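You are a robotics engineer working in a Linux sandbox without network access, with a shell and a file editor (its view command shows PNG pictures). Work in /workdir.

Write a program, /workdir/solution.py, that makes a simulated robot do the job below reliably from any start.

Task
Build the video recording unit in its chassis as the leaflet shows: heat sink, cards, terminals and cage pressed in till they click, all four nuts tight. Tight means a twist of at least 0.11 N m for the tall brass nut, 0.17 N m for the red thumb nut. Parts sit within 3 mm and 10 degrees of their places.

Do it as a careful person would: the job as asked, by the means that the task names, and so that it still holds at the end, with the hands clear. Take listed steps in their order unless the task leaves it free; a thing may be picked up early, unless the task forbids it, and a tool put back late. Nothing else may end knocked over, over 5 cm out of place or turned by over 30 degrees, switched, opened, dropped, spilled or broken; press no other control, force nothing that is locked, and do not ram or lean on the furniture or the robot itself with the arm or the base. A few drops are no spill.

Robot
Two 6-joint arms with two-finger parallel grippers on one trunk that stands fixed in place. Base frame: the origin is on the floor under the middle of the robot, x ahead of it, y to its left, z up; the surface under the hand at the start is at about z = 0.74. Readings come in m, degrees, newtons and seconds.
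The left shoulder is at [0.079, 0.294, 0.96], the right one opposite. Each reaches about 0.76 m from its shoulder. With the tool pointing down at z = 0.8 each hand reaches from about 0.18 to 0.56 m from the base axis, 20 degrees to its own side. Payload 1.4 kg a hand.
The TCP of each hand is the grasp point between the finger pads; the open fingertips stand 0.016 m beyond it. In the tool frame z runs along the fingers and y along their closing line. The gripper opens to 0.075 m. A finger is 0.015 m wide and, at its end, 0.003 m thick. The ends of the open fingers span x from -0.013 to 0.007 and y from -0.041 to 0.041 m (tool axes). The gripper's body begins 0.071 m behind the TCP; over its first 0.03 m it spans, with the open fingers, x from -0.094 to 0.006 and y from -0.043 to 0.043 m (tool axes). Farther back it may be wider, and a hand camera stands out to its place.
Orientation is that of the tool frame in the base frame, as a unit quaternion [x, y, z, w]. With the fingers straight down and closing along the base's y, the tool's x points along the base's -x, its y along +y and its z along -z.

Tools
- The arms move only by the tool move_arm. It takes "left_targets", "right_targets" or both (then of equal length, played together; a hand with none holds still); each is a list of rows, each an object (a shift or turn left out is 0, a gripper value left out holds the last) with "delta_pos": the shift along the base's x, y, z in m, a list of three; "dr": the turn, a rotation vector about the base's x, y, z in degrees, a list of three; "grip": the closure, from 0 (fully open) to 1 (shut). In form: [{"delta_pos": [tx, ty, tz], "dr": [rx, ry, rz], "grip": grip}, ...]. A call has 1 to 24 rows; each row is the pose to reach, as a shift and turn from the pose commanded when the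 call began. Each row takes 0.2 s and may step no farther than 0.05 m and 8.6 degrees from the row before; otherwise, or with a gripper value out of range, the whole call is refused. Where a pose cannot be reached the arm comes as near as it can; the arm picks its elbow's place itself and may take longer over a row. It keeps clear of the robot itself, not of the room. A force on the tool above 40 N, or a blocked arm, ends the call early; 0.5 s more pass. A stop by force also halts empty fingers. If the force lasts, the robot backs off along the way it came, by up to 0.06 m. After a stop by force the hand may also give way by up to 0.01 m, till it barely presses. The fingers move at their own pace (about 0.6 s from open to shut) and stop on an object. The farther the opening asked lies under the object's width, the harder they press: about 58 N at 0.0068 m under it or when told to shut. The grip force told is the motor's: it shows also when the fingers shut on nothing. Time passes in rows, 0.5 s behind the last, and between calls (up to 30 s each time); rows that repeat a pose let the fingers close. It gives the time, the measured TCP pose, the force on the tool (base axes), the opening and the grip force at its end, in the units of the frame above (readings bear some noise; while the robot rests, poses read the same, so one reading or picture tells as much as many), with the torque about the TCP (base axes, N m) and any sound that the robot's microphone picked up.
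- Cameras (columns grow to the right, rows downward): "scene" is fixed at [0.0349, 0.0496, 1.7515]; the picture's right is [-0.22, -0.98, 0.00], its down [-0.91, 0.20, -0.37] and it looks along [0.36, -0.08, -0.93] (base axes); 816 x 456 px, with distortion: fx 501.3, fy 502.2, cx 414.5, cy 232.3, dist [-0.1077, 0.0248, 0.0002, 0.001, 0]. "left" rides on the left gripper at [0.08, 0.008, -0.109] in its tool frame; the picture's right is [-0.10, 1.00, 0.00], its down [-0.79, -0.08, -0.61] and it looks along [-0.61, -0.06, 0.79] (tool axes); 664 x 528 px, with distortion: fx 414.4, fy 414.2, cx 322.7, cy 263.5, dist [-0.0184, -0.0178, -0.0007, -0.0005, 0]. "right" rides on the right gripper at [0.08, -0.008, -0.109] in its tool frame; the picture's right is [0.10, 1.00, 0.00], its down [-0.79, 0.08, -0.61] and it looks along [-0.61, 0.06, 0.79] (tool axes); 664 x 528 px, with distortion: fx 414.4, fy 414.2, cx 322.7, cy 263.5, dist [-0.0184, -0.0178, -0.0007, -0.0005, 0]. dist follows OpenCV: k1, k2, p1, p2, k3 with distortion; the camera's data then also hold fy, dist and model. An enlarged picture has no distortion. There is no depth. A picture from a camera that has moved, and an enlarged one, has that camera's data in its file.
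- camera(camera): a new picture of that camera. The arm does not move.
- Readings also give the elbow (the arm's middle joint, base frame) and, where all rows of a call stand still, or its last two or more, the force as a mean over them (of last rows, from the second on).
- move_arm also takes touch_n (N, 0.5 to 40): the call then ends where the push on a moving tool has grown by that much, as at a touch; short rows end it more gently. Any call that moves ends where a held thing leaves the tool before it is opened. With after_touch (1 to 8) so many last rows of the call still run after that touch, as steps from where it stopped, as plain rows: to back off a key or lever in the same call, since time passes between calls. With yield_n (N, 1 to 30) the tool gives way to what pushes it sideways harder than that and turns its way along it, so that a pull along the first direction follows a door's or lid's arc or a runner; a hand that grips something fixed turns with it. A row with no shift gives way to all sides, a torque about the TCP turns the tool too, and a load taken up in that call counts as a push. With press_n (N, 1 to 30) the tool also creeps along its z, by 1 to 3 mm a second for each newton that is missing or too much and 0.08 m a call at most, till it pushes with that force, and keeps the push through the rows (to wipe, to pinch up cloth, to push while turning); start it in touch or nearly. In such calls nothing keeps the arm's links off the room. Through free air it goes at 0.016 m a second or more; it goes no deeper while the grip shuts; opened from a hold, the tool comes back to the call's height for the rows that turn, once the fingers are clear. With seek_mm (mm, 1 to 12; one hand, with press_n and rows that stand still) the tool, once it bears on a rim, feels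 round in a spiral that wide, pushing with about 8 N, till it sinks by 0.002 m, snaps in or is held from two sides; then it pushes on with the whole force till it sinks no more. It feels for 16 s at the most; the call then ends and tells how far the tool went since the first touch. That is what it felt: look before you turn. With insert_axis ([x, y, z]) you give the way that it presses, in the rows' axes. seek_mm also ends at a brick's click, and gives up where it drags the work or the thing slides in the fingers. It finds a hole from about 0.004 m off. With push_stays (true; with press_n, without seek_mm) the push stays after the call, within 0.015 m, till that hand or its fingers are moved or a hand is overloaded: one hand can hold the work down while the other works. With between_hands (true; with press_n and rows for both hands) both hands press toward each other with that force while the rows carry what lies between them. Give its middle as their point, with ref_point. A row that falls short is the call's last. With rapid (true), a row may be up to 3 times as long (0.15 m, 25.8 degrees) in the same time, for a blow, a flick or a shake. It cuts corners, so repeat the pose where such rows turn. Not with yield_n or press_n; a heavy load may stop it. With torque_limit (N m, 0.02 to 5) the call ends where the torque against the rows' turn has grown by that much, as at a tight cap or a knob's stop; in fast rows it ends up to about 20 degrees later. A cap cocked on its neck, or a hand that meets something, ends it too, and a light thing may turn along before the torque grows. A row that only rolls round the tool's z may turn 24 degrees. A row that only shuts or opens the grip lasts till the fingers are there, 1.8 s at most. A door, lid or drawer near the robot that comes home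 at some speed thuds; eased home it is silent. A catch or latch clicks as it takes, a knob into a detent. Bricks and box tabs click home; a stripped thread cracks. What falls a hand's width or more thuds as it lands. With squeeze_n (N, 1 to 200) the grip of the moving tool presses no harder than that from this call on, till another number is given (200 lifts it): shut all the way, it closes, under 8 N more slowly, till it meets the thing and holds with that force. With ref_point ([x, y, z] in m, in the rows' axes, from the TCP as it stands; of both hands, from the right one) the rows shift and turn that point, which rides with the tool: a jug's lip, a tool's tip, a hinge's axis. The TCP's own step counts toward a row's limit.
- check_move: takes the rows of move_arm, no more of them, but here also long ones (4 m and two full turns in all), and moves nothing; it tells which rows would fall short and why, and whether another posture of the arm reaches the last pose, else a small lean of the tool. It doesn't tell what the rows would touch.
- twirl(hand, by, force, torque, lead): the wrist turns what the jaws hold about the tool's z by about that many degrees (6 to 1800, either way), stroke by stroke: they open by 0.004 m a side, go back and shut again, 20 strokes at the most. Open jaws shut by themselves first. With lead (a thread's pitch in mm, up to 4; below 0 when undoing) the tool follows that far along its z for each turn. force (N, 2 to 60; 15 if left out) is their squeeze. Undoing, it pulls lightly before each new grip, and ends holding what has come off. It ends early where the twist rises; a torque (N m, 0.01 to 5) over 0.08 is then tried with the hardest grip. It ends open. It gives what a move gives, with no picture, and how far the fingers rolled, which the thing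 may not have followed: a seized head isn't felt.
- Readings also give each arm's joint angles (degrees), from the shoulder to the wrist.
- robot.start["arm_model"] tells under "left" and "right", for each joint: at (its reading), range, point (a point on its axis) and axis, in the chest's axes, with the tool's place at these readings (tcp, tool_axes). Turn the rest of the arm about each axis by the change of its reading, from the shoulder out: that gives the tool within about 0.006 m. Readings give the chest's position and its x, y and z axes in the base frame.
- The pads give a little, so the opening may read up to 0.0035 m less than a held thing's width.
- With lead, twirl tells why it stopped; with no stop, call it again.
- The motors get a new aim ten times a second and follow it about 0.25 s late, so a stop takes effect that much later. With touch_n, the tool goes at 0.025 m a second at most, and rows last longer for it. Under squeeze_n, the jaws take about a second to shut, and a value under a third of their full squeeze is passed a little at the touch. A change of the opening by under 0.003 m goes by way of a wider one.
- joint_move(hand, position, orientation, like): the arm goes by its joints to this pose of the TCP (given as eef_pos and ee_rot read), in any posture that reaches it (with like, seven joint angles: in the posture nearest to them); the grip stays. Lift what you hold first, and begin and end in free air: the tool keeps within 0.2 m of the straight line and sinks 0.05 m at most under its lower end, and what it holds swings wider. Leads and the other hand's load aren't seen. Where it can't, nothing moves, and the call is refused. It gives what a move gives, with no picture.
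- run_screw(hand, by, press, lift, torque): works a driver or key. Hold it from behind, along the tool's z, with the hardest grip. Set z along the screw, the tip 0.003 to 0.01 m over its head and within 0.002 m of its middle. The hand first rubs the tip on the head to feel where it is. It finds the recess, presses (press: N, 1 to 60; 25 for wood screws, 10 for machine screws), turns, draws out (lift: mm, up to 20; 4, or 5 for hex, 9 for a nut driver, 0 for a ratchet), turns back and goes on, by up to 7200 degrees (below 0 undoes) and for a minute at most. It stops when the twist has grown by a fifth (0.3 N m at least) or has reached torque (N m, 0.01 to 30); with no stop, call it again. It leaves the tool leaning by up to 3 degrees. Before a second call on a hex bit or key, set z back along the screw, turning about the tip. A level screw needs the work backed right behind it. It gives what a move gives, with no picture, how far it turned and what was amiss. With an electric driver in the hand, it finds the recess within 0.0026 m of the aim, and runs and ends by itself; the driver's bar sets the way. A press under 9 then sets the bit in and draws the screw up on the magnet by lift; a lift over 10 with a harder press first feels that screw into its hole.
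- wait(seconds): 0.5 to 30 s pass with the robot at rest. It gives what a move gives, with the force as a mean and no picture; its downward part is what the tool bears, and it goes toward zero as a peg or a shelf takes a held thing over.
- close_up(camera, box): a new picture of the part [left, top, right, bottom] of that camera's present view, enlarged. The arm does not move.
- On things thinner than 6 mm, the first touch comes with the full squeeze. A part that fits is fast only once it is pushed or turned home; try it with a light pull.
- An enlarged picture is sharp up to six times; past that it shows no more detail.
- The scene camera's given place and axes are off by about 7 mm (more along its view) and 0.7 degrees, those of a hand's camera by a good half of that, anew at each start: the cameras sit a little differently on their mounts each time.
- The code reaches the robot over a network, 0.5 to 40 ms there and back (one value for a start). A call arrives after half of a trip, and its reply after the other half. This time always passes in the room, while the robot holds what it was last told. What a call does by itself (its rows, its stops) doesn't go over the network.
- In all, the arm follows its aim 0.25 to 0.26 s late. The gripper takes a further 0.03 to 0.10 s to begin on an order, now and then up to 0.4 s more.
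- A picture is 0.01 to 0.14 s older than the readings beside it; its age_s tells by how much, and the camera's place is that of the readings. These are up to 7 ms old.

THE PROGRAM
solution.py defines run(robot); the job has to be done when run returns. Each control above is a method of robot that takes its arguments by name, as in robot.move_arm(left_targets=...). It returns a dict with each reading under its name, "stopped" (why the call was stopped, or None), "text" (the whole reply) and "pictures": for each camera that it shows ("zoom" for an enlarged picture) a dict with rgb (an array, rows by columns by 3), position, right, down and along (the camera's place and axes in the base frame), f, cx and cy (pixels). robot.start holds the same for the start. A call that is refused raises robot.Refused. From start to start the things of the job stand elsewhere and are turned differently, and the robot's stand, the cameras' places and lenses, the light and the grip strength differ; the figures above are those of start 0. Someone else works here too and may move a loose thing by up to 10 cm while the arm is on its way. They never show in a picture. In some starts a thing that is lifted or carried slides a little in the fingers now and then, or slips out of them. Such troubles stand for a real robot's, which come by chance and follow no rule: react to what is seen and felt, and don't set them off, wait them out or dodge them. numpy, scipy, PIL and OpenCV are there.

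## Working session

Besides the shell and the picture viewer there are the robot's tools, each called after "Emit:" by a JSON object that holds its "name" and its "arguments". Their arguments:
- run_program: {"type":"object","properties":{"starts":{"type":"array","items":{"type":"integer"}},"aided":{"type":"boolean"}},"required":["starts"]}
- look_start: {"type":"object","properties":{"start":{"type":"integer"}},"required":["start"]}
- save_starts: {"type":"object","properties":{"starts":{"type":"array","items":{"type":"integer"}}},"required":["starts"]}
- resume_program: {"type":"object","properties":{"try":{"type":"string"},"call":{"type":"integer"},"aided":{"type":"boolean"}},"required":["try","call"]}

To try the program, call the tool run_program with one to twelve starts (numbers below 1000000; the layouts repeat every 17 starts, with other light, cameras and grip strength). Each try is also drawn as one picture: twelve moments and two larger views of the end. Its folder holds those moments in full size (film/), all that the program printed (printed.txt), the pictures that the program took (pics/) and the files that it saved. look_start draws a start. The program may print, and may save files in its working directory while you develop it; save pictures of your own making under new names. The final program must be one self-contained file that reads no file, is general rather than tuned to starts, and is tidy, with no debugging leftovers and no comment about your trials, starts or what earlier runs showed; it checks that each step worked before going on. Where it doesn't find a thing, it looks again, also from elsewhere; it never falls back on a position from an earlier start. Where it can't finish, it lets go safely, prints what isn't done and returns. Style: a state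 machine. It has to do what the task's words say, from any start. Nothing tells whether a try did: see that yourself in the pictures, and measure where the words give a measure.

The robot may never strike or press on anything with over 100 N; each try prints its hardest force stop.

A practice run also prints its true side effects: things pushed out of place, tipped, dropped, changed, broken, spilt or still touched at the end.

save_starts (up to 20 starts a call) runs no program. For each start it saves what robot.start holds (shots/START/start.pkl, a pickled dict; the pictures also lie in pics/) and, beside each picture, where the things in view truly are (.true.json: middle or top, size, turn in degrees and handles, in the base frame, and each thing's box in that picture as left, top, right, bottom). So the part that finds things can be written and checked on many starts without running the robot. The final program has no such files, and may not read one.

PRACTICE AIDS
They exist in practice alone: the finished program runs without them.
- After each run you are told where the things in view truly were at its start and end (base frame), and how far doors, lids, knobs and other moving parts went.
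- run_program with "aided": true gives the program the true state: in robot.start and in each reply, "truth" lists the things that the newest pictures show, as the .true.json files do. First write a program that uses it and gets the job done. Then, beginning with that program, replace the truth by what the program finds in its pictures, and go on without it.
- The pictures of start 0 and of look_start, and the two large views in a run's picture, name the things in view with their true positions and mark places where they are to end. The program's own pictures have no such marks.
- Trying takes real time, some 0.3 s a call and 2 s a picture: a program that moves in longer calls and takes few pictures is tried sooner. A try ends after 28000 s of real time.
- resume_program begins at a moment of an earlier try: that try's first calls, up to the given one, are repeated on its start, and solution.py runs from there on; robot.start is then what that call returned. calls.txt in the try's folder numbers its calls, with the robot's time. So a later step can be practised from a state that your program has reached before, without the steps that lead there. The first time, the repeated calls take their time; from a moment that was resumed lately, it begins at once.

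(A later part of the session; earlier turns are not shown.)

```bash
cd /workdir && cat src/j_bench.py src/e_world.py
```

```text
# ------------------------------------------------------------------------------------------- what lies where

# For each kind of part: how many there are, the colours that give it away and the least area (mm^2) of each.
SIGNS = {"lid": (1, {"black": 6000}), "board": (1, {"pcb": 1500}), "cage": (1, {"teal": 1500}),
         "disk": (2, {"label": 2000}), "filter": (1, {"blue": 100}), "memory card": (1, {"blue": 150}),
         "power card": (1, {"red": 40, "yellow": 40}), "fan": (1, {"black": 200}), "heat sink": (1, {"steel": 150}),
         "coin cell": (1, {"steel": 50}), "terminal": (2, {"green": 60}), "brass nut": (2, {"brass": 60}),
         "red nut": (2, {"red": 100})}
KEPT_IN = {"disk a": "disk", "disk b": "disk", "filter": "filter", "memory card": "memory card", "coin cell": "coin cell"}
FIELD_CELL = 2.5
FIELD = np.stack(np.meshgrid(np.arange(-315, 150, FIELD_CELL), np.arange(-365, 430, FIELD_CELL), [0], indexing="ij"), -1)[:, :, 0]
CELLS_SEARCHED = FIELD[4::6, 4::6].reshape(-1, 3)
FOG = Model([box((-330, 140), (-380, 430), (0, 92), "fog")])
OFF_TABLE = Model([box((-900, TABLE_FRONT - 3), (-900, 900), (TABLE_Z - 2, TABLE_Z), "floor")])


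class Thing:
    """A part, its pose in the world (in the tool's frame while it is held) and the eye that found it there.
    A part that is aloft may lie on other things, so that it takes two pictures to tell its height."""

    def __init__(self, kind, T, eye=None, aloft=False):
        self.kind, self.T, self.eye, self.aloft = kind, T, eye, aloft
        self.seated = self.located = False

    @property
    def model(self):
        return MODELS[self.kind]

    @property
    def middle(self):
        return apply(self.T, self.model.middle)


def silhouettes(view, covers):
    """The pixels that these models take up."""
    mask = np.zeros(view.size[::-1], np.uint8)
    for model, T in covers:
        local = inv(view.T) @ T
        for solid in model.solids:
            q = apply(local, solid.corners)
            front, behind = q[q[:, 2] > 15], q[q[:, 2] <= 15]
            if len(front):
                a, b = np.repeat(front, len(behind), 0), np.tile(behind, (len(front), 1))
                q = np.vstack([front, a + (b - a) * (a[:, 2:] - 15) / (a[:, 2:] - b[:, 2:])])
                cv2.fillConvexPoly(mask, cv2.convexHull((view.centre + view.f * q[:, :2] / q[:, 2:]).astype(np.int32)), 1)
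    return cv2.dilate(mask, np.ones((7, 7))) > 0


def on_field(view, image, z):
    """A picture's values at the cells of the field, taken at that height; 0 outside the picture."""
    return cv2.remap(np.float32(image), np.float32(view.pixels(FIELD + z * Z)), None, cv2.INTER_LINEAR)


def leads(kind, view, odds, free, base=0.0, apart=1.7):
    """The places where the colours of a kind of part show, the likeliest first, so many of its radii apart."""
    model = MODELS[kind]
    z = base + min(model.high[2] / 2, 8 if model.radius < 60 else 40)
    size = int(1.3 * model.radius / FIELD_CELL) | 1
    strength = np.min([cv2.boxFilter(on_field(view, np.clip(2.5 * odds[..., COLOURS.index(colour)] - 0.75, 0, 1) * free, z),
                                     -1, (size, size), normalize=False) * FIELD_CELL ** 2 / area
                       for colour, area in SIGNS[kind][1].items()], 0)
    strength = cv2.blur(strength, (size // 2 | 1,) * 2)
    places = []
    while strength.max() > 1 and len(places) < 150:
        place = FIELD[np.unravel_index(strength.argmax(), strength.shape)]
        places.append(place + z * Z)
        strength[np.linalg.norm(FIELD - place, axis=2) < apart * model.radius] = 0
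    return places


def around(place, radius):
    return place + radius * np.vstack([np.eye(3), -np.eye(3)])


def overlap(a, b):
    """Whether one part, as the eye that found it saw it, lies mostly within the outline of another."""
    return a.eye is not None and b.model.hides(apply(inv(b.T), a.eye), apply(inv(b.T) @ a.T, a.model.skin), 4).mean() > 0.7


class Bench:
    """The parts that are known to lie on the table or to sit in the unit."""

    def __init__(self, kit):
        self.place_trunk(kit)
        self.things = [Thing(kind, pose((*HOLDERS[holder][0], 0))) for holder, kind in KEPT_IN.items()]
        self.looks, self.misses = [], []

    def place_trunk(self, kit):
        self.trunk, self.cache = inv(kit), {}

    def loose(self, kind):
        return [thing for thing in self.things if thing.kind == kind and not thing.seated]

    def missing(self, kind):
        return SIGNS[kind][0] - sum(thing.kind == kind for thing in self.things)

    def forget(self, thing):
        """A part is gone from its place, so what earlier pictures covered counts no more."""
        self.things, self.looks = [other for other in self.things if other is not thing], []

    def remembered(self, name, things, make):
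        key = [(thing.kind, thing.T.tobytes()) for thing in things]
        if self.cache.get(name, [None])[0] != key:
            self.cache.pop(name, None)
            self.cache[name] = key, make([(thing.model, thing.T) for thing in things])
        return self.cache[name][1]

    def relief(self, but=None):
        return self.remembered(("relief", but is None), [thing for thing in self.things if thing is not but],
                               lambda models: Relief([*models, (TRUNK, self.trunk)]))

    def fog(self):
        """The relief to keep to while parts may lie anywhere."""
        return self.remembered("fog", [thing for thing in self.things if thing.seated],
                               lambda models: Relief([*models, (FOG, HERE), (TRUNK, self.trunk)]))

    def unit(self):
        """The mat and the chassis with what has been built in."""
        def joined(models):
            return Model(KIT.solids + [solid.moved(T) for model, T in models for solid in model.solids],
                         [apply(T, mark) for model, T in models for mark in model.marks], 2.0)

        return self.remembered("unit", [thing for thing in self.things if thing.seated], joined)

    def covers(self, eye, place, radius, but=None):
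        """The pieces of things that may stand between the eye and a ball."""
        covers = []
        for model, T in [(CHASSIS, HERE), (FIXTURES, HERE), (TRUNK_SEEN, self.trunk)] + [
                (thing.model, thing.T) for thing in self.things if thing is not but]:
            middles, way = apply(T, model.balls[0]) - eye, place - eye
            share = np.clip(middles @ way / (way @ way), 0, 1)
            near = np.linalg.norm(middles - np.outer(share, way), axis=1) < model.balls[1] + radius * share + 3
            if near.any():
                covers.append((Model([solid for solid, keep in zip(model.solids, near) if keep], halo=0.4), T))
        return covers

    def look(self, arm, points=None):
        """A picture, enlarged to some points if any are given, with its pose corrected by the fixed things in sight."""
        view = arm.picture()
        views = [view] if points is None else [view, arm.picture(points)]
        score = register(arm, views, [(thing.model, thing.T) for thing in self.things if not thing.seated], self.unit())
        if score and len(arm.whites) < 5:
            plain = ~silhouettes(view, [*arm.cover(), (FIXTURES, HERE), *self.solid_things()])
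            plain = (on_field(view, plain, 0) > 0.99) & (ground(FIELD) == 0)
            if plain.sum() > 1500:
                arm.whites.append(np.median(shades(on_field(view, view.rgb, 0)[plain]), 0))
        return views[-1], score

    def solid_things(self):
        return [(CHASSIS, HERE), (SURROUNDINGS, HERE), (TRUNK_SEEN, self.trunk)] + [(thing.model, thing.T) for thing in self.things]

    def base(self, place, radius, but=None):
        """The height of what a part at this place would lie on, if that is not the mat or the table."""
        heights = self.relief(but).height(ring(place, 0.5 * radius))
        return float(np.median(heights)) if np.median(heights) > 2 else TABLE_Z

    def identify(self, arm, view, kind, place, known=None, base=TABLE_Z):
        """The best fit of a part near a place."""
        model = MODELS[kind]
        covers = arm.cover() + self.covers(view.T[:3, 3], place, 1.5 * model.radius, known)
        if known and known.located:
            found = confirmed(model, view, known.T, covers, arm.white)
        else:
            found = recognise(kind, view, place, covers, arm.white, known and known.T, base)
        snap(f"{kind} {found.score:.2f} c{found.colour:.2f} s{found.shown:.2f}", view, [(model, found.T)], covers)  #d
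        return found

    def triangulate(self, thing, views, whites):
        """The best fit of a part to two pictures from different sides, at whatever height it lies."""
        model, starts = thing.model, [thing.T]
        covers = [self.covers(view.T[:3, 3], thing.middle, 1.5 * model.radius, thing) for view in views]
        for k, view in enumerate(views):
            T = recognise(thing.kind, view, thing.middle, covers[k], whites[k], None, self.base(thing.middle, model.radius, thing)).T
            way = unit(apply(T, model.middle) - view.T[:3, 3])
            poses = [shifted(T, d * way) for d in np.arange(-21, 22, 1.5)]
            starts += [T for _, T in slide(model, views[1 - k], poses, 1.2, 0.6, covers[1 - k])[:1]]
        fits = [fit(model, views, T, trust(8, 10), blurs_for(model), covers[0] + covers[1]) for T in starts]
        best = max(fits, key=lambda found: found.score + 0.03 * (found is fits[0]))
        for k, view in enumerate(views):  #d
            snap(f"two views {best.score:.2f}", view, [(model, best.T)], covers[k])  #d
        return max((judged(model, copy.copy(best), *each) for each in zip(views, covers, whites)), key=lambda found: found.colour)

    def rummage(self, arm, view, kind, near):
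        """Seeks a lost part on top of the unit, the holders and the other parts. Tells whether it was found."""
        radius = MODELS[kind].radius
        alike = [thing for thing in self.things if thing.kind == kind]
        taken = silhouettes(view, [*arm.cover(), (OFF_TABLE, HERE), (SURROUNDINGS, HERE), (TRUNK_SEEN, self.trunk)]
                            + [(thing.model, thing.T) for thing in alike])
        level = max(self.base(near, 60), 0)
        places = leads(kind, view, colour_odds(view.smooth(), arm.white), ~taken, level, 1.0)
        for place in sorted(places, key=lambda place: np.linalg.norm((place - near)[:2]))[:24]:
            if in_picture(arm, arm.T[None], around(place, 0.5 * radius)).mean() > 0.6:
                base = self.base(place, radius)
                found = self.identify(arm, arm.picture(around(place, 1.5 * radius + 6)), kind, place, base=base)
                thing = Thing(kind, found.T, view.T[:3, 3], True)
                debug(f"  rummage {kind} at {place.round()}: {found.score:.2f} c{found.colour:.2f} s{found.shown:.2f}")  #d
                if convincing(found) and not self.refuted(thing) and not any(overlap(thing, other) for other in alike):
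                    self.things.append(thing)
                    return True
        return False

    def refuted(self, thing):
        """Whether a closer look has shown twice that such a part does not lie there."""
        return sum(kind == thing.kind and np.linalg.norm(place - thing.middle) < 10 for kind, place in self.misses) > 1

    def examine(self, arm, view):
        """Follows up the leads to missing parts in a picture, and notes what the picture has covered."""
        odds, zooms, open_leads = colour_odds(view.smooth(), arm.white), [], []
        taken = silhouettes(view, [*arm.cover(), (OFF_TABLE, HERE), *self.solid_things()])
        for kind in SIGNS:
            radius = MODELS[kind].radius
            for place in leads(kind, view, odds, ~taken)[:self.missing(kind) + 1] if self.missing(kind) > 0 else ():
                if self.missing(kind) == 0 or np.linalg.norm(place - view.T[:3, 3]) > 480 + radius:
                    continue
                if not in_picture(arm, arm.T[None], around(place, 0.5 * radius)).mean() > 0.6:
                    open_leads.append(place)
                    continue
                if not any(np.linalg.norm(place - spot) < 0.4 * size and 1 <= size / radius < 1.6 for spot, size, _ in zooms[-1:]):
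                    zooms.append((place, radius, arm.picture(around(place, 1.5 * radius + 6))))
                found = self.identify(arm, zooms[-1][2], kind, place)
                debug(f"  lead {kind} at {place.round()}: {found.score:.2f} c{found.colour:.2f} s{found.shown:.2f}")  #d
                if convincing(found) and self.admit(Thing(kind, found.T, view.T[:3, 3])):
                    taken |= silhouettes(view, [(MODELS[kind], found.T)])
                elif found.score > 0.5 and found.colour > 0.3:
                    open_leads.append(place)
        seen = self.in_sight(arm, arm.T[None])[0].astype(float)
        for place in open_leads:
            seen[np.linalg.norm(CELLS_SEARCHED - place, axis=1) < 25] = -1
        self.looks.append((view.T[:3, 3], seen))

    def admit(self, thing):
        """Takes a newly found part in, unless it is only a piece of a larger one."""
        if self.refuted(thing) or any(overlap(thing, other) for other in self.things if other.model.radius >= thing.model.radius):
            return False
        self.things = [other for other in self.things if other.seated or other.model.radius > thing.model.radius
                       or not overlap(other, thing)] + [thing]
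        return True

    def in_sight(self, arm, poses):
        """For each tool pose: which cells the hand's camera sees from near and from above."""
        eyes, cells = (poses @ arm.mount)[:, :3, 3], CELLS_SEARCHED + 6 * Z
        way = eyes[:, None] - cells
        distance = np.linalg.norm(way, axis=2)
        seen = in_picture(arm, poses, cells) & (distance < 470) & (way[..., 2] > 0.62 * distance)
        relief = self.relief()
        for eye, row in zip(eyes, seen):
            row[row] = relief.shows(eye, cells[row])
        return seen

    def best_vantage(self, arm, interest, rng):
        """The tool pose that shows most of the interesting cells from a new side, and how much that is."""
        interest = interest * (self.relief().height(CELLS_SEARCHED) < 16) + 1e-9
        for _, seen in self.looks:
            interest = interest * np.choose((seen + 1).astype(int), (2, 1, 0.12))
        interest = np.minimum(interest, 6)
        targets = CELLS_SEARCHED[rng.choice(len(interest), 700, p=interest / interest.sum())]
        poses = vantages(arm, targets, (240, 400), rng, 48)[:110]
        poses = poses[self.fog().room(poses, arm.shell()) > TRANSIT_ROOM]
        poses = poses[apply(inv(self.trunk), (poses @ arm.mount)[:, :3, 3])[:, 0] > 170]
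        if not len(poses):
            return None, 0.0
        worth = self.in_sight(arm, poses) * interest
        eyes = (poses @ arm.mount)[:, :3, 3]
        for eye, seen in self.looks:
            alike = np.exp(-np.linalg.norm(eyes - eye, axis=1) ** 2 / 110 ** 2)
            worth *= 1 - 0.9 * np.outer(alike, seen != 0)
        gain = worth.sum(1) / (1 + np.abs(arm.readings(poses) - arm.q).max(1) / 300)
        return poses[gain.argmax()], gain.max()

    def side_vantage(self, arm, place, radius, eyes, rng):
        """The tool pose that best shows a place from another side than the eyes did, and how good it is."""
        for farthest, slant in ((270, 45), (330, 55), (400, 64)):
            poses = vantages(arm, np.tile(place, (700, 1)), (180 + radius, farthest + 1.5 * radius), rng, slant)[:120]
            poses = poses[self.fog().room(poses, arm.shell()) > TRANSIT_ROOM]
            if len(poses) > 20:
                break
        if not len(poses):
            return None, 0.0
        points, relief = around(place, 0.7 * radius), self.relief()
        worth = in_picture(arm, poses, points).mean(1) ** 2 * 270 / farthest
        for k, eye in enumerate((poses @ arm.mount)[:, :3, 3]):
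            worth[k] *= (0.1 + relief.shows(eye, points + 0.3 * radius * Z).mean()) * unit(eye - place)[2]
            worth[k] *= min([angle(eye - place, other - place) for other in eyes] + [45])
        return poses[worth.argmax()], worth.max()

# ------------------------------------------------------------------------------------------------- free space

GRID_LOW, GRID_SIZE = np.array([-620, -700]), np.array([960, 1400])
RINGS = (0, 1, 2, 3, 5, 8, 12, 18)
HERE = np.eye(4)


def stamp(heights, model, T):
    """Raises a height map (tenths of a mm, one cell for each mm) to the top of a model."""
    for solid in model.solids:
        corners = apply(T, solid.corners)[:, :2] - GRID_LOW
        low, high = (np.clip(np.round(v).astype(int), 0, GRID_SIZE) for v in (corners.min(0), corners.max(0) + 1))
        x, y = np.ogrid[low[0]:high[0], low[1]:high[1]]
        top, bottom = np.full((x.size, y.size), 1e3), -1e3
        for a, b, c, d in solid.planes @ inv(T):
            level = -(a * (x + GRID_LOW[0]) + b * (y + GRID_LOW[1]) + d - 0.3 * np.hypot(a, b))
            if c >= -1e-6:
                top = np.minimum(top, level / max(c, 1e-6))
            else:
                bottom = np.maximum(bottom, level / c)
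        window = heights[low[0]:high[0], low[1]:high[1]]
        window[:] = np.maximum(window, np.where(top > bottom, 10 * top, -1e4))


@functools.cache
def bare_heights():
    heights = np.full(GRID_SIZE, 10 * TABLE_Z, np.int16)
    heights[:int(TABLE_FRONT) - GRID_LOW[0] - 15] = -2000
    stamp(heights, KIT, HERE)
    stamp(heights, SURROUNDINGS, HERE)
    return heights


def ground(points):
    """The height of the mat or the table at these places."""
    x, y = np.asarray(points)[..., 0], np.asarray(points)[..., 1]
    return np.where((x > MAT[0][0]) & (x < MAT[0][1]) & (y > MAT[1][0]) & (y < MAT[1][1]), 0.0, TABLE_Z)


class Relief:
    """The highest thing within each of some distances from every place on the table."""

    def __init__(self, things, alone=False):
        heights = np.zeros(GRID_SIZE, np.int16) if alone else bare_heights().copy()
        for model, T in things:
            stamp(heights, model, T)
        levels = [heights]
        for r in range(1, RINGS[-1] + 1):
            heights = cv2.dilate(heights, cv2.getStructuringElement((cv2.MORPH_CROSS, cv2.MORPH_RECT)[r % 2], (3, 3)))
            if r in RINGS:
                levels.append(heights)
        self.levels = cv2.merge(levels).reshape(-1, len(RINGS))

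    @staticmethod
    def cells(points):
        x, y = (np.clip(points[..., k] + (0.5 - GRID_LOW[k]), 0, GRID_SIZE[k] - 1).astype(np.int32) for k in (0, 1))
        return x * GRID_SIZE[1] + y

    def height(self, points, ring=0):
        return self.levels[self.cells(points), ring] / 10

    def clearance(self, points):
        """How far points are from the nearest thing, up to the widest ring; negative under a surface."""
        over = points[..., 2:].astype(np.float32) - np.float32(0.1) * self.levels.take(self.cells(points), 0)
        nearest = np.minimum(over[..., 0], RINGS[-1])
        for k in range(1, len(RINGS)):
            nearest = np.minimum(nearest, np.maximum(over[..., k], RINGS[k - 1] + 0.5))
        return nearest

    def room(self, poses, shell):
        """The least clearance, beyond their allowances, of a shell's points at each of a stack of poses."""
        result = [np.zeros(0)]
        count = max(60000 // len(shell), 1)
        for k in range(0, len(poses), count):
            T = np.asarray(poses[k:k + count], np.float32)
            points = shell[:, :3] @ T[:, :3, :3].transpose(0, 2, 1) + T[:, None, :3, 3]
            result.append((self.clearance(points) - shell[:, 3]).min(1))
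        return np.concatenate(result)

    def shows(self, eye, points):
        """Whether points are in plain sight from the eye."""
        way = eye - points
        probes = points + np.arange(12, 160, 7)[:, None, None] * way
        return (self.height(probes, 2) < probes[..., 2]).all(0)


def surface(solids, spacing):
    """Points spread over the faces of solids."""
    points = []
    for solid in solids:
        for a, b, c in solid.corners[ConvexHull(solid.corners).simplices]:
            n = int(2 * max(np.linalg.norm(b - a), np.linalg.norm(c - a)) / spacing) + 1
            u, v = np.array([(i, j) for i in range(n + 1) for j in range(n + 1 - i)]).T[..., None] / n
            points.append(a + u * (b - a) + v * (c - a))
    ridges = along([ridge for solid in solids for ridge in solid.ridges()], spacing)[0]
    points = np.vstack([ridges, *points])
    first = np.unique(np.floor(points / spacing), axis=0, return_index=True)[1]
    return np.vstack([solid.corners for solid in solids] + [points[first]])


def shell_of(points, allowance):
    return np.c_[points, np.broadcast_to(allowance, len(points))].astype(np.float32)


@functools.cache
def hand_parts(side, rough):
    """Points on one finger and on the rest of the hand, each with the clearance that it needs at the least."""
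    finger, body = finger_solids(0)[len(FINGER) - 1:], body_solids(side)
    if rough:
        points = [np.unique(np.vstack([s.corners for s in solids]), axis=0) for solids in (finger[:4], body[:1] + body[3:])]
        points[0] = np.vstack([points[0], along([r for s in finger[:4] for r in s.ridges() if np.ptp(r[:, 2]) > 1], 9)[0]])
    else:
        points = [np.vstack([surface(finger[:2], 3), surface(finger[2:], 7)]), surface(body, 9)]
    return [shell_of(p, np.interp(-p[:, 2], (-16, 0, 15, 60, 200), (0, 0.3, 1.5, 3.5, 6))) for p in points]


def hand_shell(side, width, rough=False):
    finger, body = hand_parts(side, rough)
    finger = finger + np.float32([0, width / 2, 0, 0])
    return np.vstack([finger, finger * np.float32([1, -1, 1, 1]), body])
```

```bash
cd /workdir && cat dev/ov.sh dev/log.sh; W=400 bash dev/ov.sh 027 2>&1 | cut -c1-900
```

```text
#!/bin/bash
# ov.sh RUN : step times and troubles
for d in /workdir/runs/$1_start*; do echo -n "${d##*start}: "; awk '/ == /{printf "%s@%d ", substr($4,1,4), $2} /TROUBLE/{s=$0; sub(/.*TROUBLE in /,"",s); gsub(/the /,"",s); printf "{%d %s} ", $1, substr(s,1,34)} /GIVE UP/{printf "{%d GIVEUP} ",$1} /no plan/{printf "{%d noplan} ",$1} /^ *[0-9]+ +[0-9.]+ end /{printf "END %d %s %s", $2,$7,$8}' $d/debug.txt | cut -c1-${W:-900}; echo; done
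#!/bin/bash
# log.sh RUN [from] [to] [extra grep -v pattern]
grep -v -e lead -e register -e settle -e search -e sighting -e "  direct" -e slow -e "down: miss" -e "${4:-@@@}" /workdir/runs/$1/debug.txt | awk -v a=${2:-0} -v b=${3:-99999} '$1>=a && $1<=b' | sed -e 's/  */ /g' -e 's/\[ /[/g' -e 's/ \]/]/g' | cut -c1-${W:-230}
15: boar@69 {66 carry: arm was stopped on its way} bras@182 bras@757 coin@1062 heat@1095 powe@1129 memo@1181 term@1237 term@1305 fan@1342 filt@1374 cage@1410 disk@1452 disk@1515 lid@1557 red@1642 red@1939 END 2103 cpu 290

16: boar@73 {57 carry: arm was stopped on its way} bras@160 bras@784 coin@1103 heat@1142 powe@1191 memo@1273 term@1322 term@1528 fan@1584 filt@1676 cage@1725 disk@1765 disk@1818 lid@1861 red@1952 END 2103 cpu 369

18: boar@43 bras@106 bras@193 coin@288 heat@346 powe@379 memo@495 term@545 term@620 fan@718 filt@754 cage@793 {576 align: arm was stopped} disk@878 disk@924 lid@961 {697 carry: arm was stopped on its way} {760 lower: lid does not go in} {784 lower: lid does not go in} {804 lower: lid does not go in} {861 lower: lid does not go in} red@1232 red@1319 all@1417 END 1423 cpu 348

19: boar@84 bras@172 bras@259 {187 noplan} {200 noplan} {280 grip: fingers did not close on bra} {292 grip: fingers did not close on bra} {302 noplan} {311 noplan} {373 noplan} {373 GIVEUP} coin@661 heat@708 powe@826 memo@973 {624 press: memory card does not click} {645 press: memory card does not click} {684 press: memory card does not click} {710 lower: memory card does not go in} {729 lower: memory

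21: boar@105 bras@163 bras@982 coin@1298 heat@1339 powe@1423 memo@1471 term@1521 term@1592 fan@1663 filt@1705 cage@1743 disk@1785 disk@1835 lid@1871 red@1958 END 2108 cpu 262

22: boar@90 bras@148 bras@659 coin@979 heat@1015 powe@1064 memo@1143 term@1190 term@1261 fan@1336 filt@1367 cage@1419 disk@1465 {962 lower: disk does not go in} disk@1534 lid@1573 red@1613 red@1924 END 2102 cpu 298

23: boar@63 bras@129 bras@490 coin@815 heat@851 powe@911 memo@1005 term@1057 term@1098 fan@1212 filt@1259 cage@1304 disk@1350 disk@1398 lid@1435 {930 lower: lid does not go in} {950 lower: lid does not go in} red@1540 red@1873 END 2102 cpu 343

24: boar@50 bras@117 bras@195 coin@287 heat@351 powe@386 memo@435 term@485 term@613 fan@685 filt@725 cage@763 disk@820 disk@872 lid@915 {636 grip: fingers did not close on lid} {647 grip: fingers did not close on lid} {670 grip: fingers did not close on lid} {687 grip: fingers did not close on lid} {701 grip: fingers did not get round pa} {726 grip: fingers did not close on lid} {733 noplan} {733 GIVE

3: boar@108 bras@175 bras@558 coin@897 heat@924 powe@968 memo@1056 term@1103 term@1139 fan@1186 filt@1219 cage@1261 disk@1304 disk@1343 lid@1376 red@1423 red@1739 all@2071 END 2076 cpu 257

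30: boar@103 bras@149 bras@546 coin@830 heat@861 powe@898 memo@1019 term@1067 term@1097 fan@1149 {743 grip: fingers did not close on fan} {906 grip: fingers did not close on fan} {947 carry: arm was stopped on its way} {1015 grip: fingers did not get round pa} {1046 carry: arm was stopped on its way} {1048 GIVEUP} filt@1710 {1086 lower: filter does not go in} {1115 lower: filter does not go in} {1144 

8: boar@81 bras@128 {108 align: arm was stopped} bras@647 {484 GIVEUP} coin@764 heat@797 powe@830 memo@879 term@924 {632 grip: fingers did not get round pa} term@1030 fan@1075 filt@1111 cage@1148 disk@1204 disk@1251 lid@1294 {939 grip: fingers did not get round pa} {1029 align: arm was stopped} {1086 noplan} {1086 GIVEUP} red@1609 {1095 noplan} {1103 noplan} {1113 noplan} {1134 noplan} {1189 noplan} 

9: boar@82 bras@128 bras@513 coin@1025 heat@1096 powe@1142 memo@1201 term@1249 term@1317 fan@1381 filt@1447 cage@1497 disk@1553 disk@1608 lid@1648 red@1699 {1202 turn_nut: fingers did not close on} red@2091 END 2109 cpu 312
```

```bash
cd /workdir && grep -n -e " == " runs/027_start21/debug.txt | head -5; W=170 bash dev/log.sh 027_start21 95 420 | awk 'NR<=34 || NR%8==0' | head -70; echo; W=170 bash dev/log.sh 027_start21 95 2000 | grep -e "stroke [lr]" -e " == " -e "test" -e seated | head -60
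```

```text
57:  69  105.2 == board [10. 35. 10.]
95: 111  163.8 == brass nut [30.  -5.  11.6]
238: 639  982.3 == brass nut [-24.   75.   11.6]
307: 800 1298.5 == coin cell [-6.  -5.  11.6]
336: 836 1339.9 == heat sink [ 6.  39.  12.6]
 95 146.5 push 2: off [0.5 -0.8 1.6] turn [0. -0.1 -0.1] F [2.3 1.4 2.6] w 16.8 
 97 146.5 true [10.0, 35.8, 20.0] yaw -90.0 tilt 3 [10.0, 30.0]
 97 146.5 held 0.59/0.59 e149/150 from anchor [0. 0. -0.2 -0.3 0.1 0.5] 
 97 146.5 seen at [0.3 0.6 2.6 0.1 0.2 -0.2]
 98 152.3 wiggle: off [-0. -1.8 0.4] turn [0.1 -0.1 -0.] 
 102 156.2 push 2: off [-0.9 0.2 2.4] turn [0.1 0. 0.] F [3.9 0.3 3.2] w 16.8 
 104 156.2 true [9.0, 34.8, 20.0] yaw -90.0 tilt 3 [10.0, 30.0]
 104 156.2 held 0.58/0.58 e149/149 from anchor [-0. -0. -0.2 -0.7 0.2 0.8] 
 104 156.2 seen at [-0.8 0.1 2.3 -0. 0.4 -0.1]
 111 163.8 true [9.0, 34.8, 17.0] yaw -90.0 tilt 0 [10.0, 25.0]
 111 163.8 seated 0.67 c0.75 s0.44 n1220 off [-0.5 -0. -0.1 0.3 0.1 -0.3]
 111 163.8 == brass nut [30. -5. 11.6]
 111 163.8 plan 4.0 right w16 lean 33>33 onto seat [-194. -122. 11.] > [30. -5. 12.]
 116 178.5 true [-251.0, 1.8, 11.0] yaw 106.0 tilt 0 [0.0, 22.0]
 116 178.5 true [-194.0, -121.2, 11.0] yaw 95.0 tilt 0 [0.0, 22.0]
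 116 178.5 seen 0.84 c0.86 s0.76 moved 0.5 0.1
 121 185.6 at grip: miss [0.6 -0.8 2.] 0.3 force [1. 0.9 0.2]
 122 186.7 closed: width 14.7 of 16.0 squeeze 41.3 miss [0.6 -0.9 1.3]
 127 192.6 true [-251.0, 1.8, 11.0] yaw 106.0 tilt 0 [0.0, 22.0]
 127 192.6 true [30.0, -6.2, 45.0] yaw 141.0 tilt 1 [34.0, 56.0]
 127 192.6 held 0.84/0.85 e32/34 from anchor [0. 0. 0.3 -0.1 -0.1 0.] 
 128 195.9 lowered to 3.5: [0.3 -0.5 3.8 0.3 -0.5 0.] 
 131 198.6 push 2: off [-0.1 -0. -1.] turn [0.2 -0.4 -0.1] F [-2.6 -1.9 2.8] w 14.7 
 133 198.6 true [-251.0, 1.8, 11.0] yaw 106.0 tilt 0 [0.0, 22.0]
 133 198.6 true [30.0, -5.2, 27.0] yaw 140.0 tilt 0 [16.0, 38.0]
 133 198.6 held 0.83/0.83 e31/31 from anchor [-0. 0. 0.3 0.3 -0.1 -0.4] 
 133 198.6 seen at [0.3 -0.1 3.9 -0.2 0.3 0.]
 141 205.7 true [-251.0, 1.8, 11.0] yaw 106.0 tilt 0 [0.0, 22.0]
 141 205.7 true [30.0, -5.2, 27.0] yaw 139.0 tilt 0 [16.0, 38.0]
 141 205.7 seated 0.83 c0.84 s1.00 n242 off [0.1 0. 4. 0. 0.2 -0.]
 141 205.7 stroke right 37.5 lean 36
 145 210.4 true [-251.0, 1.8, 11.0] yaw 106.0 tilt 0 [0.0, 22.0]
 145 210.4 true [30.0, -5.2, 27.0] yaw 139.0 tilt 0 [16.0, 38.0]
 147 213.4 at grip: miss [0.1 -1.3 0.4] 0.4 force [0.3 0.5 -0.8]
 174 252.8 stroke 150 twist -0.04 off [0. 1.3 -2.4 0.1 0. 0.3] sq 38.7 
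 206 308.1 stroke 450 twist -0.00 off [-0.9 2.5 -2.4 0.1 0.2 0.5] sq 31.8 
 238 364.4 stroke 750 twist -0.00 off [-0.5 1.7 -1.8 0.1 0.3 0.3] sq 39.2 
 270 420.5 stroke 1050 twist -0.02 off [-1.1 2.1 -2.1 0.2 0.3 0.7] sq 38.6 
 299 470.8 stroke 1312 twist -0.04 off [-0.8 1.9 -2.1 0.2 0.1 0.9] sq 35.9 
 331 526.3 stroke 1612 twist 0.01 off [-1.4 2.4 -2.2 0.1 0.2 0.9] sq 35.9 
 363 582.0 stroke 1912 twist -0.01 off [-0.7 2. -2. 0.1 0.3 0.4] sq 39.6 
 405 646.0 stroke 2212 twist 0.15 off [0.3 1.3 -2.9 -0.2 0.4 1.4] sq 38.9 

 111 163.8 seated 0.67 c0.75 s0.44 n1220 off [-0.5 -0. -0.1 0.3 0.1 -0.3]
 111 163.8 == brass nut [30. -5. 11.6]
 141 205.7 seated 0.83 c0.84 s1.00 n242 off [0.1 0. 4. 0. 0.2 -0.]
 141 205.7 stroke right 37.5 lean 36
 376 600.1 test 1988 twists [0.02 -0.03 -0.02 -0.03 -0.02 -0.12] sq 35.4 
 401 639.1 test 2175 twists [-0.03 -0.12 -0.06 -0. -0.02 -0.06] sq 35.4 
 414 657.3 test 2250 twists [0.06 0.18 0.04 0.08 0.18 0.16] sq 34.7 
 423 669.4 test 2288 twists [0.07 0.06 0.09 -0.03 -0.04 0.07] sq 35.2 
 440 695.0 test 2400 twists [0.01 0.09 0.16 0.03 0.05 0.27] sq 34.5 
 449 706.4 test 2438 twists [0.01 0.08 0.1 -0.03 0.04 0.08] sq 34.5 
 462 724.9 test 2512 twists [-0.01 0.07 0.06 0.05 0.02 0.07] sq 34.9 
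 487 763.4 test 2700 twists [-0.03 0.08 0.11 0.03 0.03 0.14] sq 34.5 
 512 801.2 test 2888 twists [-0.02 0.06 0.16 0.04 0.05 0.07] sq 33.7 
 537 839.6 test 3075 twists [0.07 0.11 0.23 0.1 0.08 0.02] sq 37.4 
 546 850.2 test 3112 twists [0.01 0.1 0.11 0.11 -0.02 0.12] sq 38.0 
 571 889.1 test 3300 twists [0.01 -0.01 0.11 0.08 0.06 -0.02] sq 38.4 
 597 928.3 test 3488 twists [0.04 0.03 0.11 0.16 0.05 -0.03] sq 39.0 
 622 965.7 test 3675 twists [0.07 0.12 0.08 0.35 0.1 0.04] sq 39.1 
 631 976.0 test 3712 twists [0.08 -0.04 0.16 0.17 0.28 0.21] sq 39.1 
 639 982.3 seated 0.82 c0.85 s0.87 n211 off [0.1 0.3 -0.4 0.1 0.7 0.]
 639 982.3 == brass nut [-24. 75. 11.6]
 669 1015.0 seated 0.81 c0.77 s1.00 n238 off [0. 0.3 4.1 0.1 0.4 -0.]
 669 1015.0 stroke right 105.0 lean 30
 781 1274.9 test 2205 twists [0.23 0.07 0.14 0.11 0.13 0.15 0.05 0.34] sq 35.3 
 792 1291.8 test 2310 twists [0.09 0.08 0.09 0.11 0.18 0.1 0.09 0.19] sq 35.1 
 800 1298.5 seated 0.84 c0.66 s0.95 n209 off [-0.1 0.3 -0. 0.3 0.7 -0.]
 800 1298.5 == coin cell [-6. -5. 11.6]
 836 1339.9 seated 0.86 c0.80 s0.95 n94 off [-0.3 -0.2 -0.4 3.5 -0. -1.6]
 836 1339.9 == heat sink [6. 39. 12.6]
 890 1423.0 == power card [20. 77. 11.6]
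 933 1471.7 == memory card [-28. 27. 11.6]
 975 1521.5 == terminal [46. 57. 11.6]
1011 1592.8 == terminal [46. 25. 11.6]
1062 1663.1 == fan [-48. 40. 6.]
1094 1705.8 seated 0.77 c0.81 s0.74 n267 off [-0.2 -0.1 0.1 -0.1 0.9 0.6]
1094 1705.8 == filter [-58. 40. 6.]
1124 1743.5 seated 0.83 c0.83 s0.94 n319 off [-0.1 -0.1 0.1 -0.3 0.4 -0.5]
1124 1743.5 == cage [0. -60. 6.]
1155 1785.8 == disk [0. -44. 8.7]
1194 1835.0 seated 0.84 c0.90 s0.77 n270 off [0.8 0.6 -0.5 0.4 -0. 0.2]
1194 1835.0 == disk [0. -76. 8.7]
1225 1871.5 seated 0.83 c0.90 s0.78 n267 off [-0.1 0.9 -0.4 0.6 0.3 0.5]
1225 1871.5 == lid [0. 0. 20.]
1290 1958.6 seated 0.91 c0.90 s0.59 n620 off [-0.1 -1.1 -0.5 -1.1 0.1 -0.1]
1290 1958.6 == red nut [53. -24.5 86.]
1319 2000.0 seated 0.79 c0.76 s0.97 n261 off [0.1 0.4 4.9 1.7 0.2 0.]
1319 2000.0 stroke right 105.0 lean 48
```

```bash
cd /workdir && sed -n '200,206p;700,706p' runs/027_start21/calls.txt | cut -c1-200; for s in 3 8 9 15 16 18 19 21 22 23 24 30; do echo -n "$s: "; grep -h -e "stroke [lr]" runs/027_start$s/debug.txt | awk '{printf "%s/%s/%s ", substr($4,1,1),$5,$7}'; echo -n " sq: "; grep -h "  stroke [0-9]" runs/027_start$s/debug.txt | awk '{for(i=1;i<=NF;i++) if($i=="sq"){s+=$(i+1);n++}} END{print s/n}'; done
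```

```text
200 297.9 s wait
201 299.8 s move_arm
202 300.8 s wait
203 304.1 s move_arm
204 305.2 s wait
205 307.1 s move_arm
206 308.1 s wait
700 1072.6 s move_arm
701 1073.7 s wait
702 1078.7 s move_arm
703 1079.7 s wait
704 1083.5 s move_arm
705 1084.5 s wait
706 1089.8 s move_arm
3: l/71.25/36 l/105.0/12 l/105.0/18 r/105.0/60  sq: 39.8867
8: l/45.0/48 r/105.0/60  sq: 37.7729
9: l/63.75/36 l/105.0/48 r/93.75/54 r/71.25/48  sq: 39.0719
15: r/41.25/36 r/105.0/30 r/101.25/42 r/105.0/6  sq: 37.9757
16: l/37.5/48 l/105.0/48 r/93.75/48  sq: 38.5608
18: l/37.5/48 l/105.0/48 l/45.0/48 r/105.0/60  sq: 38.925
19: r/18.75/36  sq: 36.9
21: r/37.5/36 r/105.0/30 r/105.0/48  sq: 36.9295
22: l/41.25/48 l/105.0/48 r/105.0/48 r/105.0/18  sq: 39.2275
23: l/71.25/36 l/105.0/48 r/105.0/48 r/105.0/18  sq: 40.4324
24: l/37.5/48 l/105.0/48 l/82.5/60 l/82.5/60 l/105.0/60  sq: 38.425
30: l/71.25/36 l/105.0/12  sq: 42.5431
```

```bash
cd /workdir && for s in 3 9 15 16 22 23; do echo "== $s"; W=170 bash dev/log.sh 027_start$s 0 3000 | grep -e " test " -e "== [br][re][ad][s ]" -e "first tw" -e "after slip" | cut -c1-130; done | head -120
```

```text
== 3
 106 175.5 == brass nut [30. -5. 11.6]
 152 248.9 first twists [0. 0.03 -0. 0.02 0.03 0.11 0.07 0.04] w 14.9 sq 37.6
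 276 505.5 test 2066 twists [-0. 0.01 -0.01 0.05 -0.02 0.01 0.05 -0.03] sq 40.3 
 296 537.4 test 2280 twists [0.17 0.06 0.07 0.18 0.18 0.08 0.12 0.36] sq 40.1 
 308 552.2 test 2351 twists [0.17 0.06 0.12 0.17 0.14 0.13 0.08 0.2] sq 40.3 
 316 558.6 == brass nut [-24. 75. 11.6]
 387 664.9 first twists [0.04 0.01 -0. -0.03 0.02 -0.01 -0. 0.03] w 14.9 sq 37.5
 460 875.1 test 2205 twists [0.16 0.12 0.17 0.17 0.09 0.22 0.08 0.08] sq 37.2 
 472 891.5 test 2310 twists [0.07 0.13 0.1 0.17 0.09 0.21 0.13 0.09] sq 35.3 
 893 1423.3 == red nut [53. -24.5 86.]
 946 1498.3 first twists [0.01 0. 0.06 0.05 0.04 0.03 0.04 0.06] w 22.5 sq 39.6
1036 1719.0 test 2205 twists [0.25 0.05 0.35 0.42 0.48 0.22 0.41 0.41] sq 44.7 
1051 1739.9 == red nut [-53. -24.5 86.]
1114 1836.0 first twists [0.05 0. 0.05 0.02 0.11 0.16 0.08 0.] w 22.6 sq 40.9
1206 2064.5 test 2205 twists [0.14 0.34 0.56 0.23 0.23 0.34 0.35 0.56] sq 43.7 
== 9
 90 128.3 == brass nut [30. -5. 11.6]
 137 188.8 first twists [0.07 0.07 0.03 0.02 0.13 -0.02 0.04 0.11] w 15.0 sq 35.6
 279 463.3 test 2104 twists [-0. -0.01 -0.01 -0. -0.01 -0.03 -0. 0.01] sq 36.3 
 299 493.6 test 2295 twists [0.11 0.08 0.05 0.13 0.19 0.14 0.1 0.16] sq 39.0 
 311 507.6 test 2359 twists [0.11 0.13 -0. 0.05 0.27 0.08 0.05 0.2] sq 39.3 
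 318 513.3 == brass nut [-24. 75. 11.6]
 365 572.0 first twists [0.06 0.03 0.1 0.04 0.06 0.06 0.05 0.06] w 14.7 sq 38.3
 457 802.5 test 2205 twists [0.06 0.1 0.08 0.1 0.07 0.09 0.26 0.02] sq 38.3 
 485 862.3 test 2730 twists [0.07 0.15 0.01 0.16 0.07 0.13 0.25 0.18] sq 37.3 
 497 879.6 test 2835 twists [0.01 0.12 0.06 0.12 0.06 0.09 0. 0.02] sq 37.4 
 526 940.5 test 3360 twists [0.12 0.1 0.15 0.1 0.07 0.1 0.1 0.08] sq 39.6 
 555 1001.6 test 3885 twists [0.14 0.11 0.13 0.09 0.17 0.03 0.13 0.06] sq 41.4 
 568 1019.5 test 3990 twists [0.12 0.12 0.16 0.02 0.17 0.14 0.1 -0.02] sq 40.5 
1043 1699.1 == red nut [53. -24.5 86.]
1103 1777.6 first twists [-0.02 0.05 0.03 0.04 0.06 0.07 -0.08 -0.] w 22.7 sq 40.0
1231 2020.3 first twists [0.06 0.08 0.03 0.09 0.09 0.12 0. -0.04] w 22.6 sq 39.7
1246 2043.1 test 1924 twists [-0.05 0.04 -0.03 0.02 -0.08] sq 7.3 
1247 2044.0 after slip [-0.7 -0.3 -0.4 -0.3 0.1 0.3]
1271 2083.9 test 2209 twists [0.23 0.2 0.34 0.34 0.24 0.18 0.38 0.57] sq 41.6 
1280 2091.6 == red nut [-53. -24.5 86.]
== 15
 129 182.7 == brass nut [30. -5. 11.6]
 182 252.4 first twists [0.15 0.1 0.07 0.17 0.11 0.01] w 14.9 sq 36.7
 370 561.0 test 1856 twists [-0.08 -0.12 -0.04 -0.02 0.09 0.05] sq 38.6 
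 395 599.6 test 2062 twists [-0.05 -0.09 -0.01 0.08 -0.03 0.04] sq 37.5 
 421 638.7 test 2269 twists [0.07 0.02 0.08 0.02 0.05 -0.02] sq 38.2 
 446 675.5 test 2475 twists [0.12 0.13 0.04 0.08 0.07 0.27] sq 38.6 
 455 686.7 test 2516 twists [0.07 -0. 0.09 0.05 0.01 0.16] sq 38.1 
 480 724.1 test 2722 twists [0.03 0.08 0.04 0.03 0.08 0.14] sq 37.9 
 493 741.2 test 2805 twists [0.03 0.19 0.09 0.12 0.03 0.08] sq 37.7 
 502 751.6 test 2846 twists [0.05 0.11 0.16 -0.01 0.08 0.13] sq 37.7 
 510 757.9 == brass nut [-24. 75. 11.6]
 558 819.4 first twists [0.09 0.06 0.06 0.04 -0.02 0.14 0.06 0.03] w 14.7 sq 37.3
 649 1040.9 test 2205 twists [0.1 0.05 0.15 0.18 0.08 0.09 0.18 0.11] sq 35.2 
 660 1056.2 test 2310 twists [0.11 0.08 0.15 0.23 0.11 0.11 0.09 0.05] sq 35.8 
1100 1642.5 == red nut [53. -24.5 86.]
1144 1700.5 first twists [0.04 -0.01 0.06 0.04 0.04 0.04 0.09 0.07] w 22.3 sq 38.9
1237 1916.3 test 2126 twists [0.02 0.04 -0.01 0.04 0.23 0.21 0.28 0.13] sq 38.9 
1250 1933.3 test 2228 twists [0.15 0.42 0.31 0.47 0.3 0.41 0.29 0.5] sq 40.5 
1258 1939.4 == red nut [-53. -24.5 86.]
1303 1999.4 first twists [0.01 0. -0.01 -0. 0.02 -0.04 -0.01 0.03] w 22.6 sq 38.1
== 16
 106 160.6 == brass nut [30. -5. 11.6]
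 161 236.3 first twists [0.05 -0.01 0.05 0. 0.05 0.13] w 15.1 sq 36.7
 380 613.5 test 1988 twists [-0.01 -0.02 -0.01 0.02 0.05 -0.02] sq 36.3 
 405 652.5 test 2175 twists [0.04 0.02 0.01 0.02 0.02 0.12] sq 42.3 
 430 690.6 test 2362 twists [0.03 0.09 0.09 0.11 0.04 0.03] sq 35.7 
 455 728.9 test 2550 twists [0.1 -0.04 0.09 0.13 0.1 0.06] sq 35.0 
 480 766.9 test 2738 twists [0.12 0.07 0.1 0.14 0.2 0.06] sq 41.0 
 489 777.8 test 2775 twists [0.1 0.07 0.07 0.37 0.12 0.08] sq 39.3 
 497 784.3 == brass nut [-24. 75. 11.6]
 551 849.8 first twists [0.04 0.07 0.04 0.04 0.02 -0.02 0.06 0.07] w 15.0 sq 37.6
 643 1080.8 test 2205 twists [0.06 0.17 0.05 0.11 0.22 0.13 0.03 -0.01] sq 37.6 
 654 1097.0 test 2310 twists [0.14 0.09 0.12 0.12 0.13 0.24 0.07 0.04] sq 38.6 
1217 1952.1 == red nut [53. -24.5 86.]
1268 2016.8 first twists [0.05 0.07 0.04 0.08 0.03 -0. 0.1 0.18] w 22.6 sq 42.1
== 22
 97 148.3 == brass nut [30. -5. 11.6]
 154 231.2 first twists [0.07 0.05 0.03 0.04 0.06 0.07] w 14.6 sq 41.4
 339 546.1 test 1856 twists [-0.04 -0.03 -0.06 -0. -0.04 -0.11] sq 37.1 
 364 584.6 test 2062 twists [-0.02 -0.04 -0.03 -0.06 -0.01 -0.03] sq 36.4 
 385 615.0 test 2228 twists [0.05 0.33 0.08 0.05 0.08 0.07] sq 36.7 
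 394 625.2 test 2269 twists [0.01 0.08 0.06 0.05 0.01 0.13] sq 36.6 
 407 642.4 test 2351 twists [0.02 0.08 0.29 0.14 0.04 0.17] sq 41.4 
 416 653.0 test 2392 twists [0.02 0.08 0.15 0.1 0.3 0.06] sq 41.9 
 424 659.2 == brass nut [-24. 75. 11.6]
 479 728.8 first twists [0.03 0.05 0.01 0.03 0.06 0.01 0.03 0.02] w 14.7 sq 42.3
 572 956.3 test 2205 twists [0.13 0.04 0.15 0.06 0.16 0.08 0.17 0.13] sq 42.2 
 584 972.8 test 2310 twists [0.23 0.1 0.18 0.13 0.16 0.03 0.24 0.19] sq 39.0 
1051 1613.8 == red nut [53. -24.5 86.]
1097 1678.3 first twists [0.03 0.07 0.06 0.03 0.06 0.07 0.03 0.07] w 23.0 sq 39.6
1190 1901.7 test 2205 twists [0.07 0.18 0.13 0.32 0.42 0.17 0.21 0.26] sq 43.4 
1202 1918.2 test 2310 twists [0.31 0.17 0.48 0.31 0.49 0.24 0.42 0.32] sq 42.6 
1210 1924.5 == red nut [-53. -24.5 86.]
1264 1997.0 first twists [0.01 0.08 0.05 0.06 0.02 0.07 -0.01 0.04] w 23.0 sq 42.4
== 23
 84 129.2 == brass nut [30. -5. 11.6]
 135 195.0 first twists [0.01 0.01 0.04 0.05 -0. 0.04 0.03 0.03] w 14.8 sq 35.1
 259 446.6 test 2066 twists [0.03 0.02 0.01 0.04 0.02 -0.01 0.04 0.01] sq 41.2 
 275 469.4 test 2209 twists [0.1 0.16 0.17 0.16 0.1 0.11 0.14 0.13] sq 41.6 
 287 484.0 test 2280 twists [0.13 0.22 0.18 0.15 0.07 0.1 0.11 0.13] sq 38.1 
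 295 490.4 == brass nut [-24. 75. 11.6]
 343 558.5 first twists [0.03 0.14 0.03 0.08 0.05 -0.05 -0.02 -0.01] w 15.2 sq 35.8
 435 790.7 test 2205 twists [0.12 0.15 0.14 0.13 0.12 0.09 0.07 0.07] sq 41.1 
 448 808.9 test 2310 twists [0.15 0.09 0.11 0.09 0.12 0.22 0.13 0.09] sq 39.2 
 974 1540.6 == red nut [53. -24.5 86.]
1022 1621.3 first twists [0.03 0.01 0.01 0.01 0.02 0.06 0.05 -0.04] w 22.4 sq 40.4
1115 1848.5 test 2205 twists [0.13 0.19 0.42 0.29 0.22 0.34 0.29 0.17] sq 38.8 
1127 1865.3 test 2310 twists [0.11 0.23 0.21 0.3 0.15 0.2 0.13 0.2] sq 37.7 
1136 1873.0 == red nut [-53. -24.5 86.]
1289 2082.5 first twists [0.01 0.08 0.03 0.05 0.06 0.03 -0. 0.01] w 22.4 sq 40.7
```

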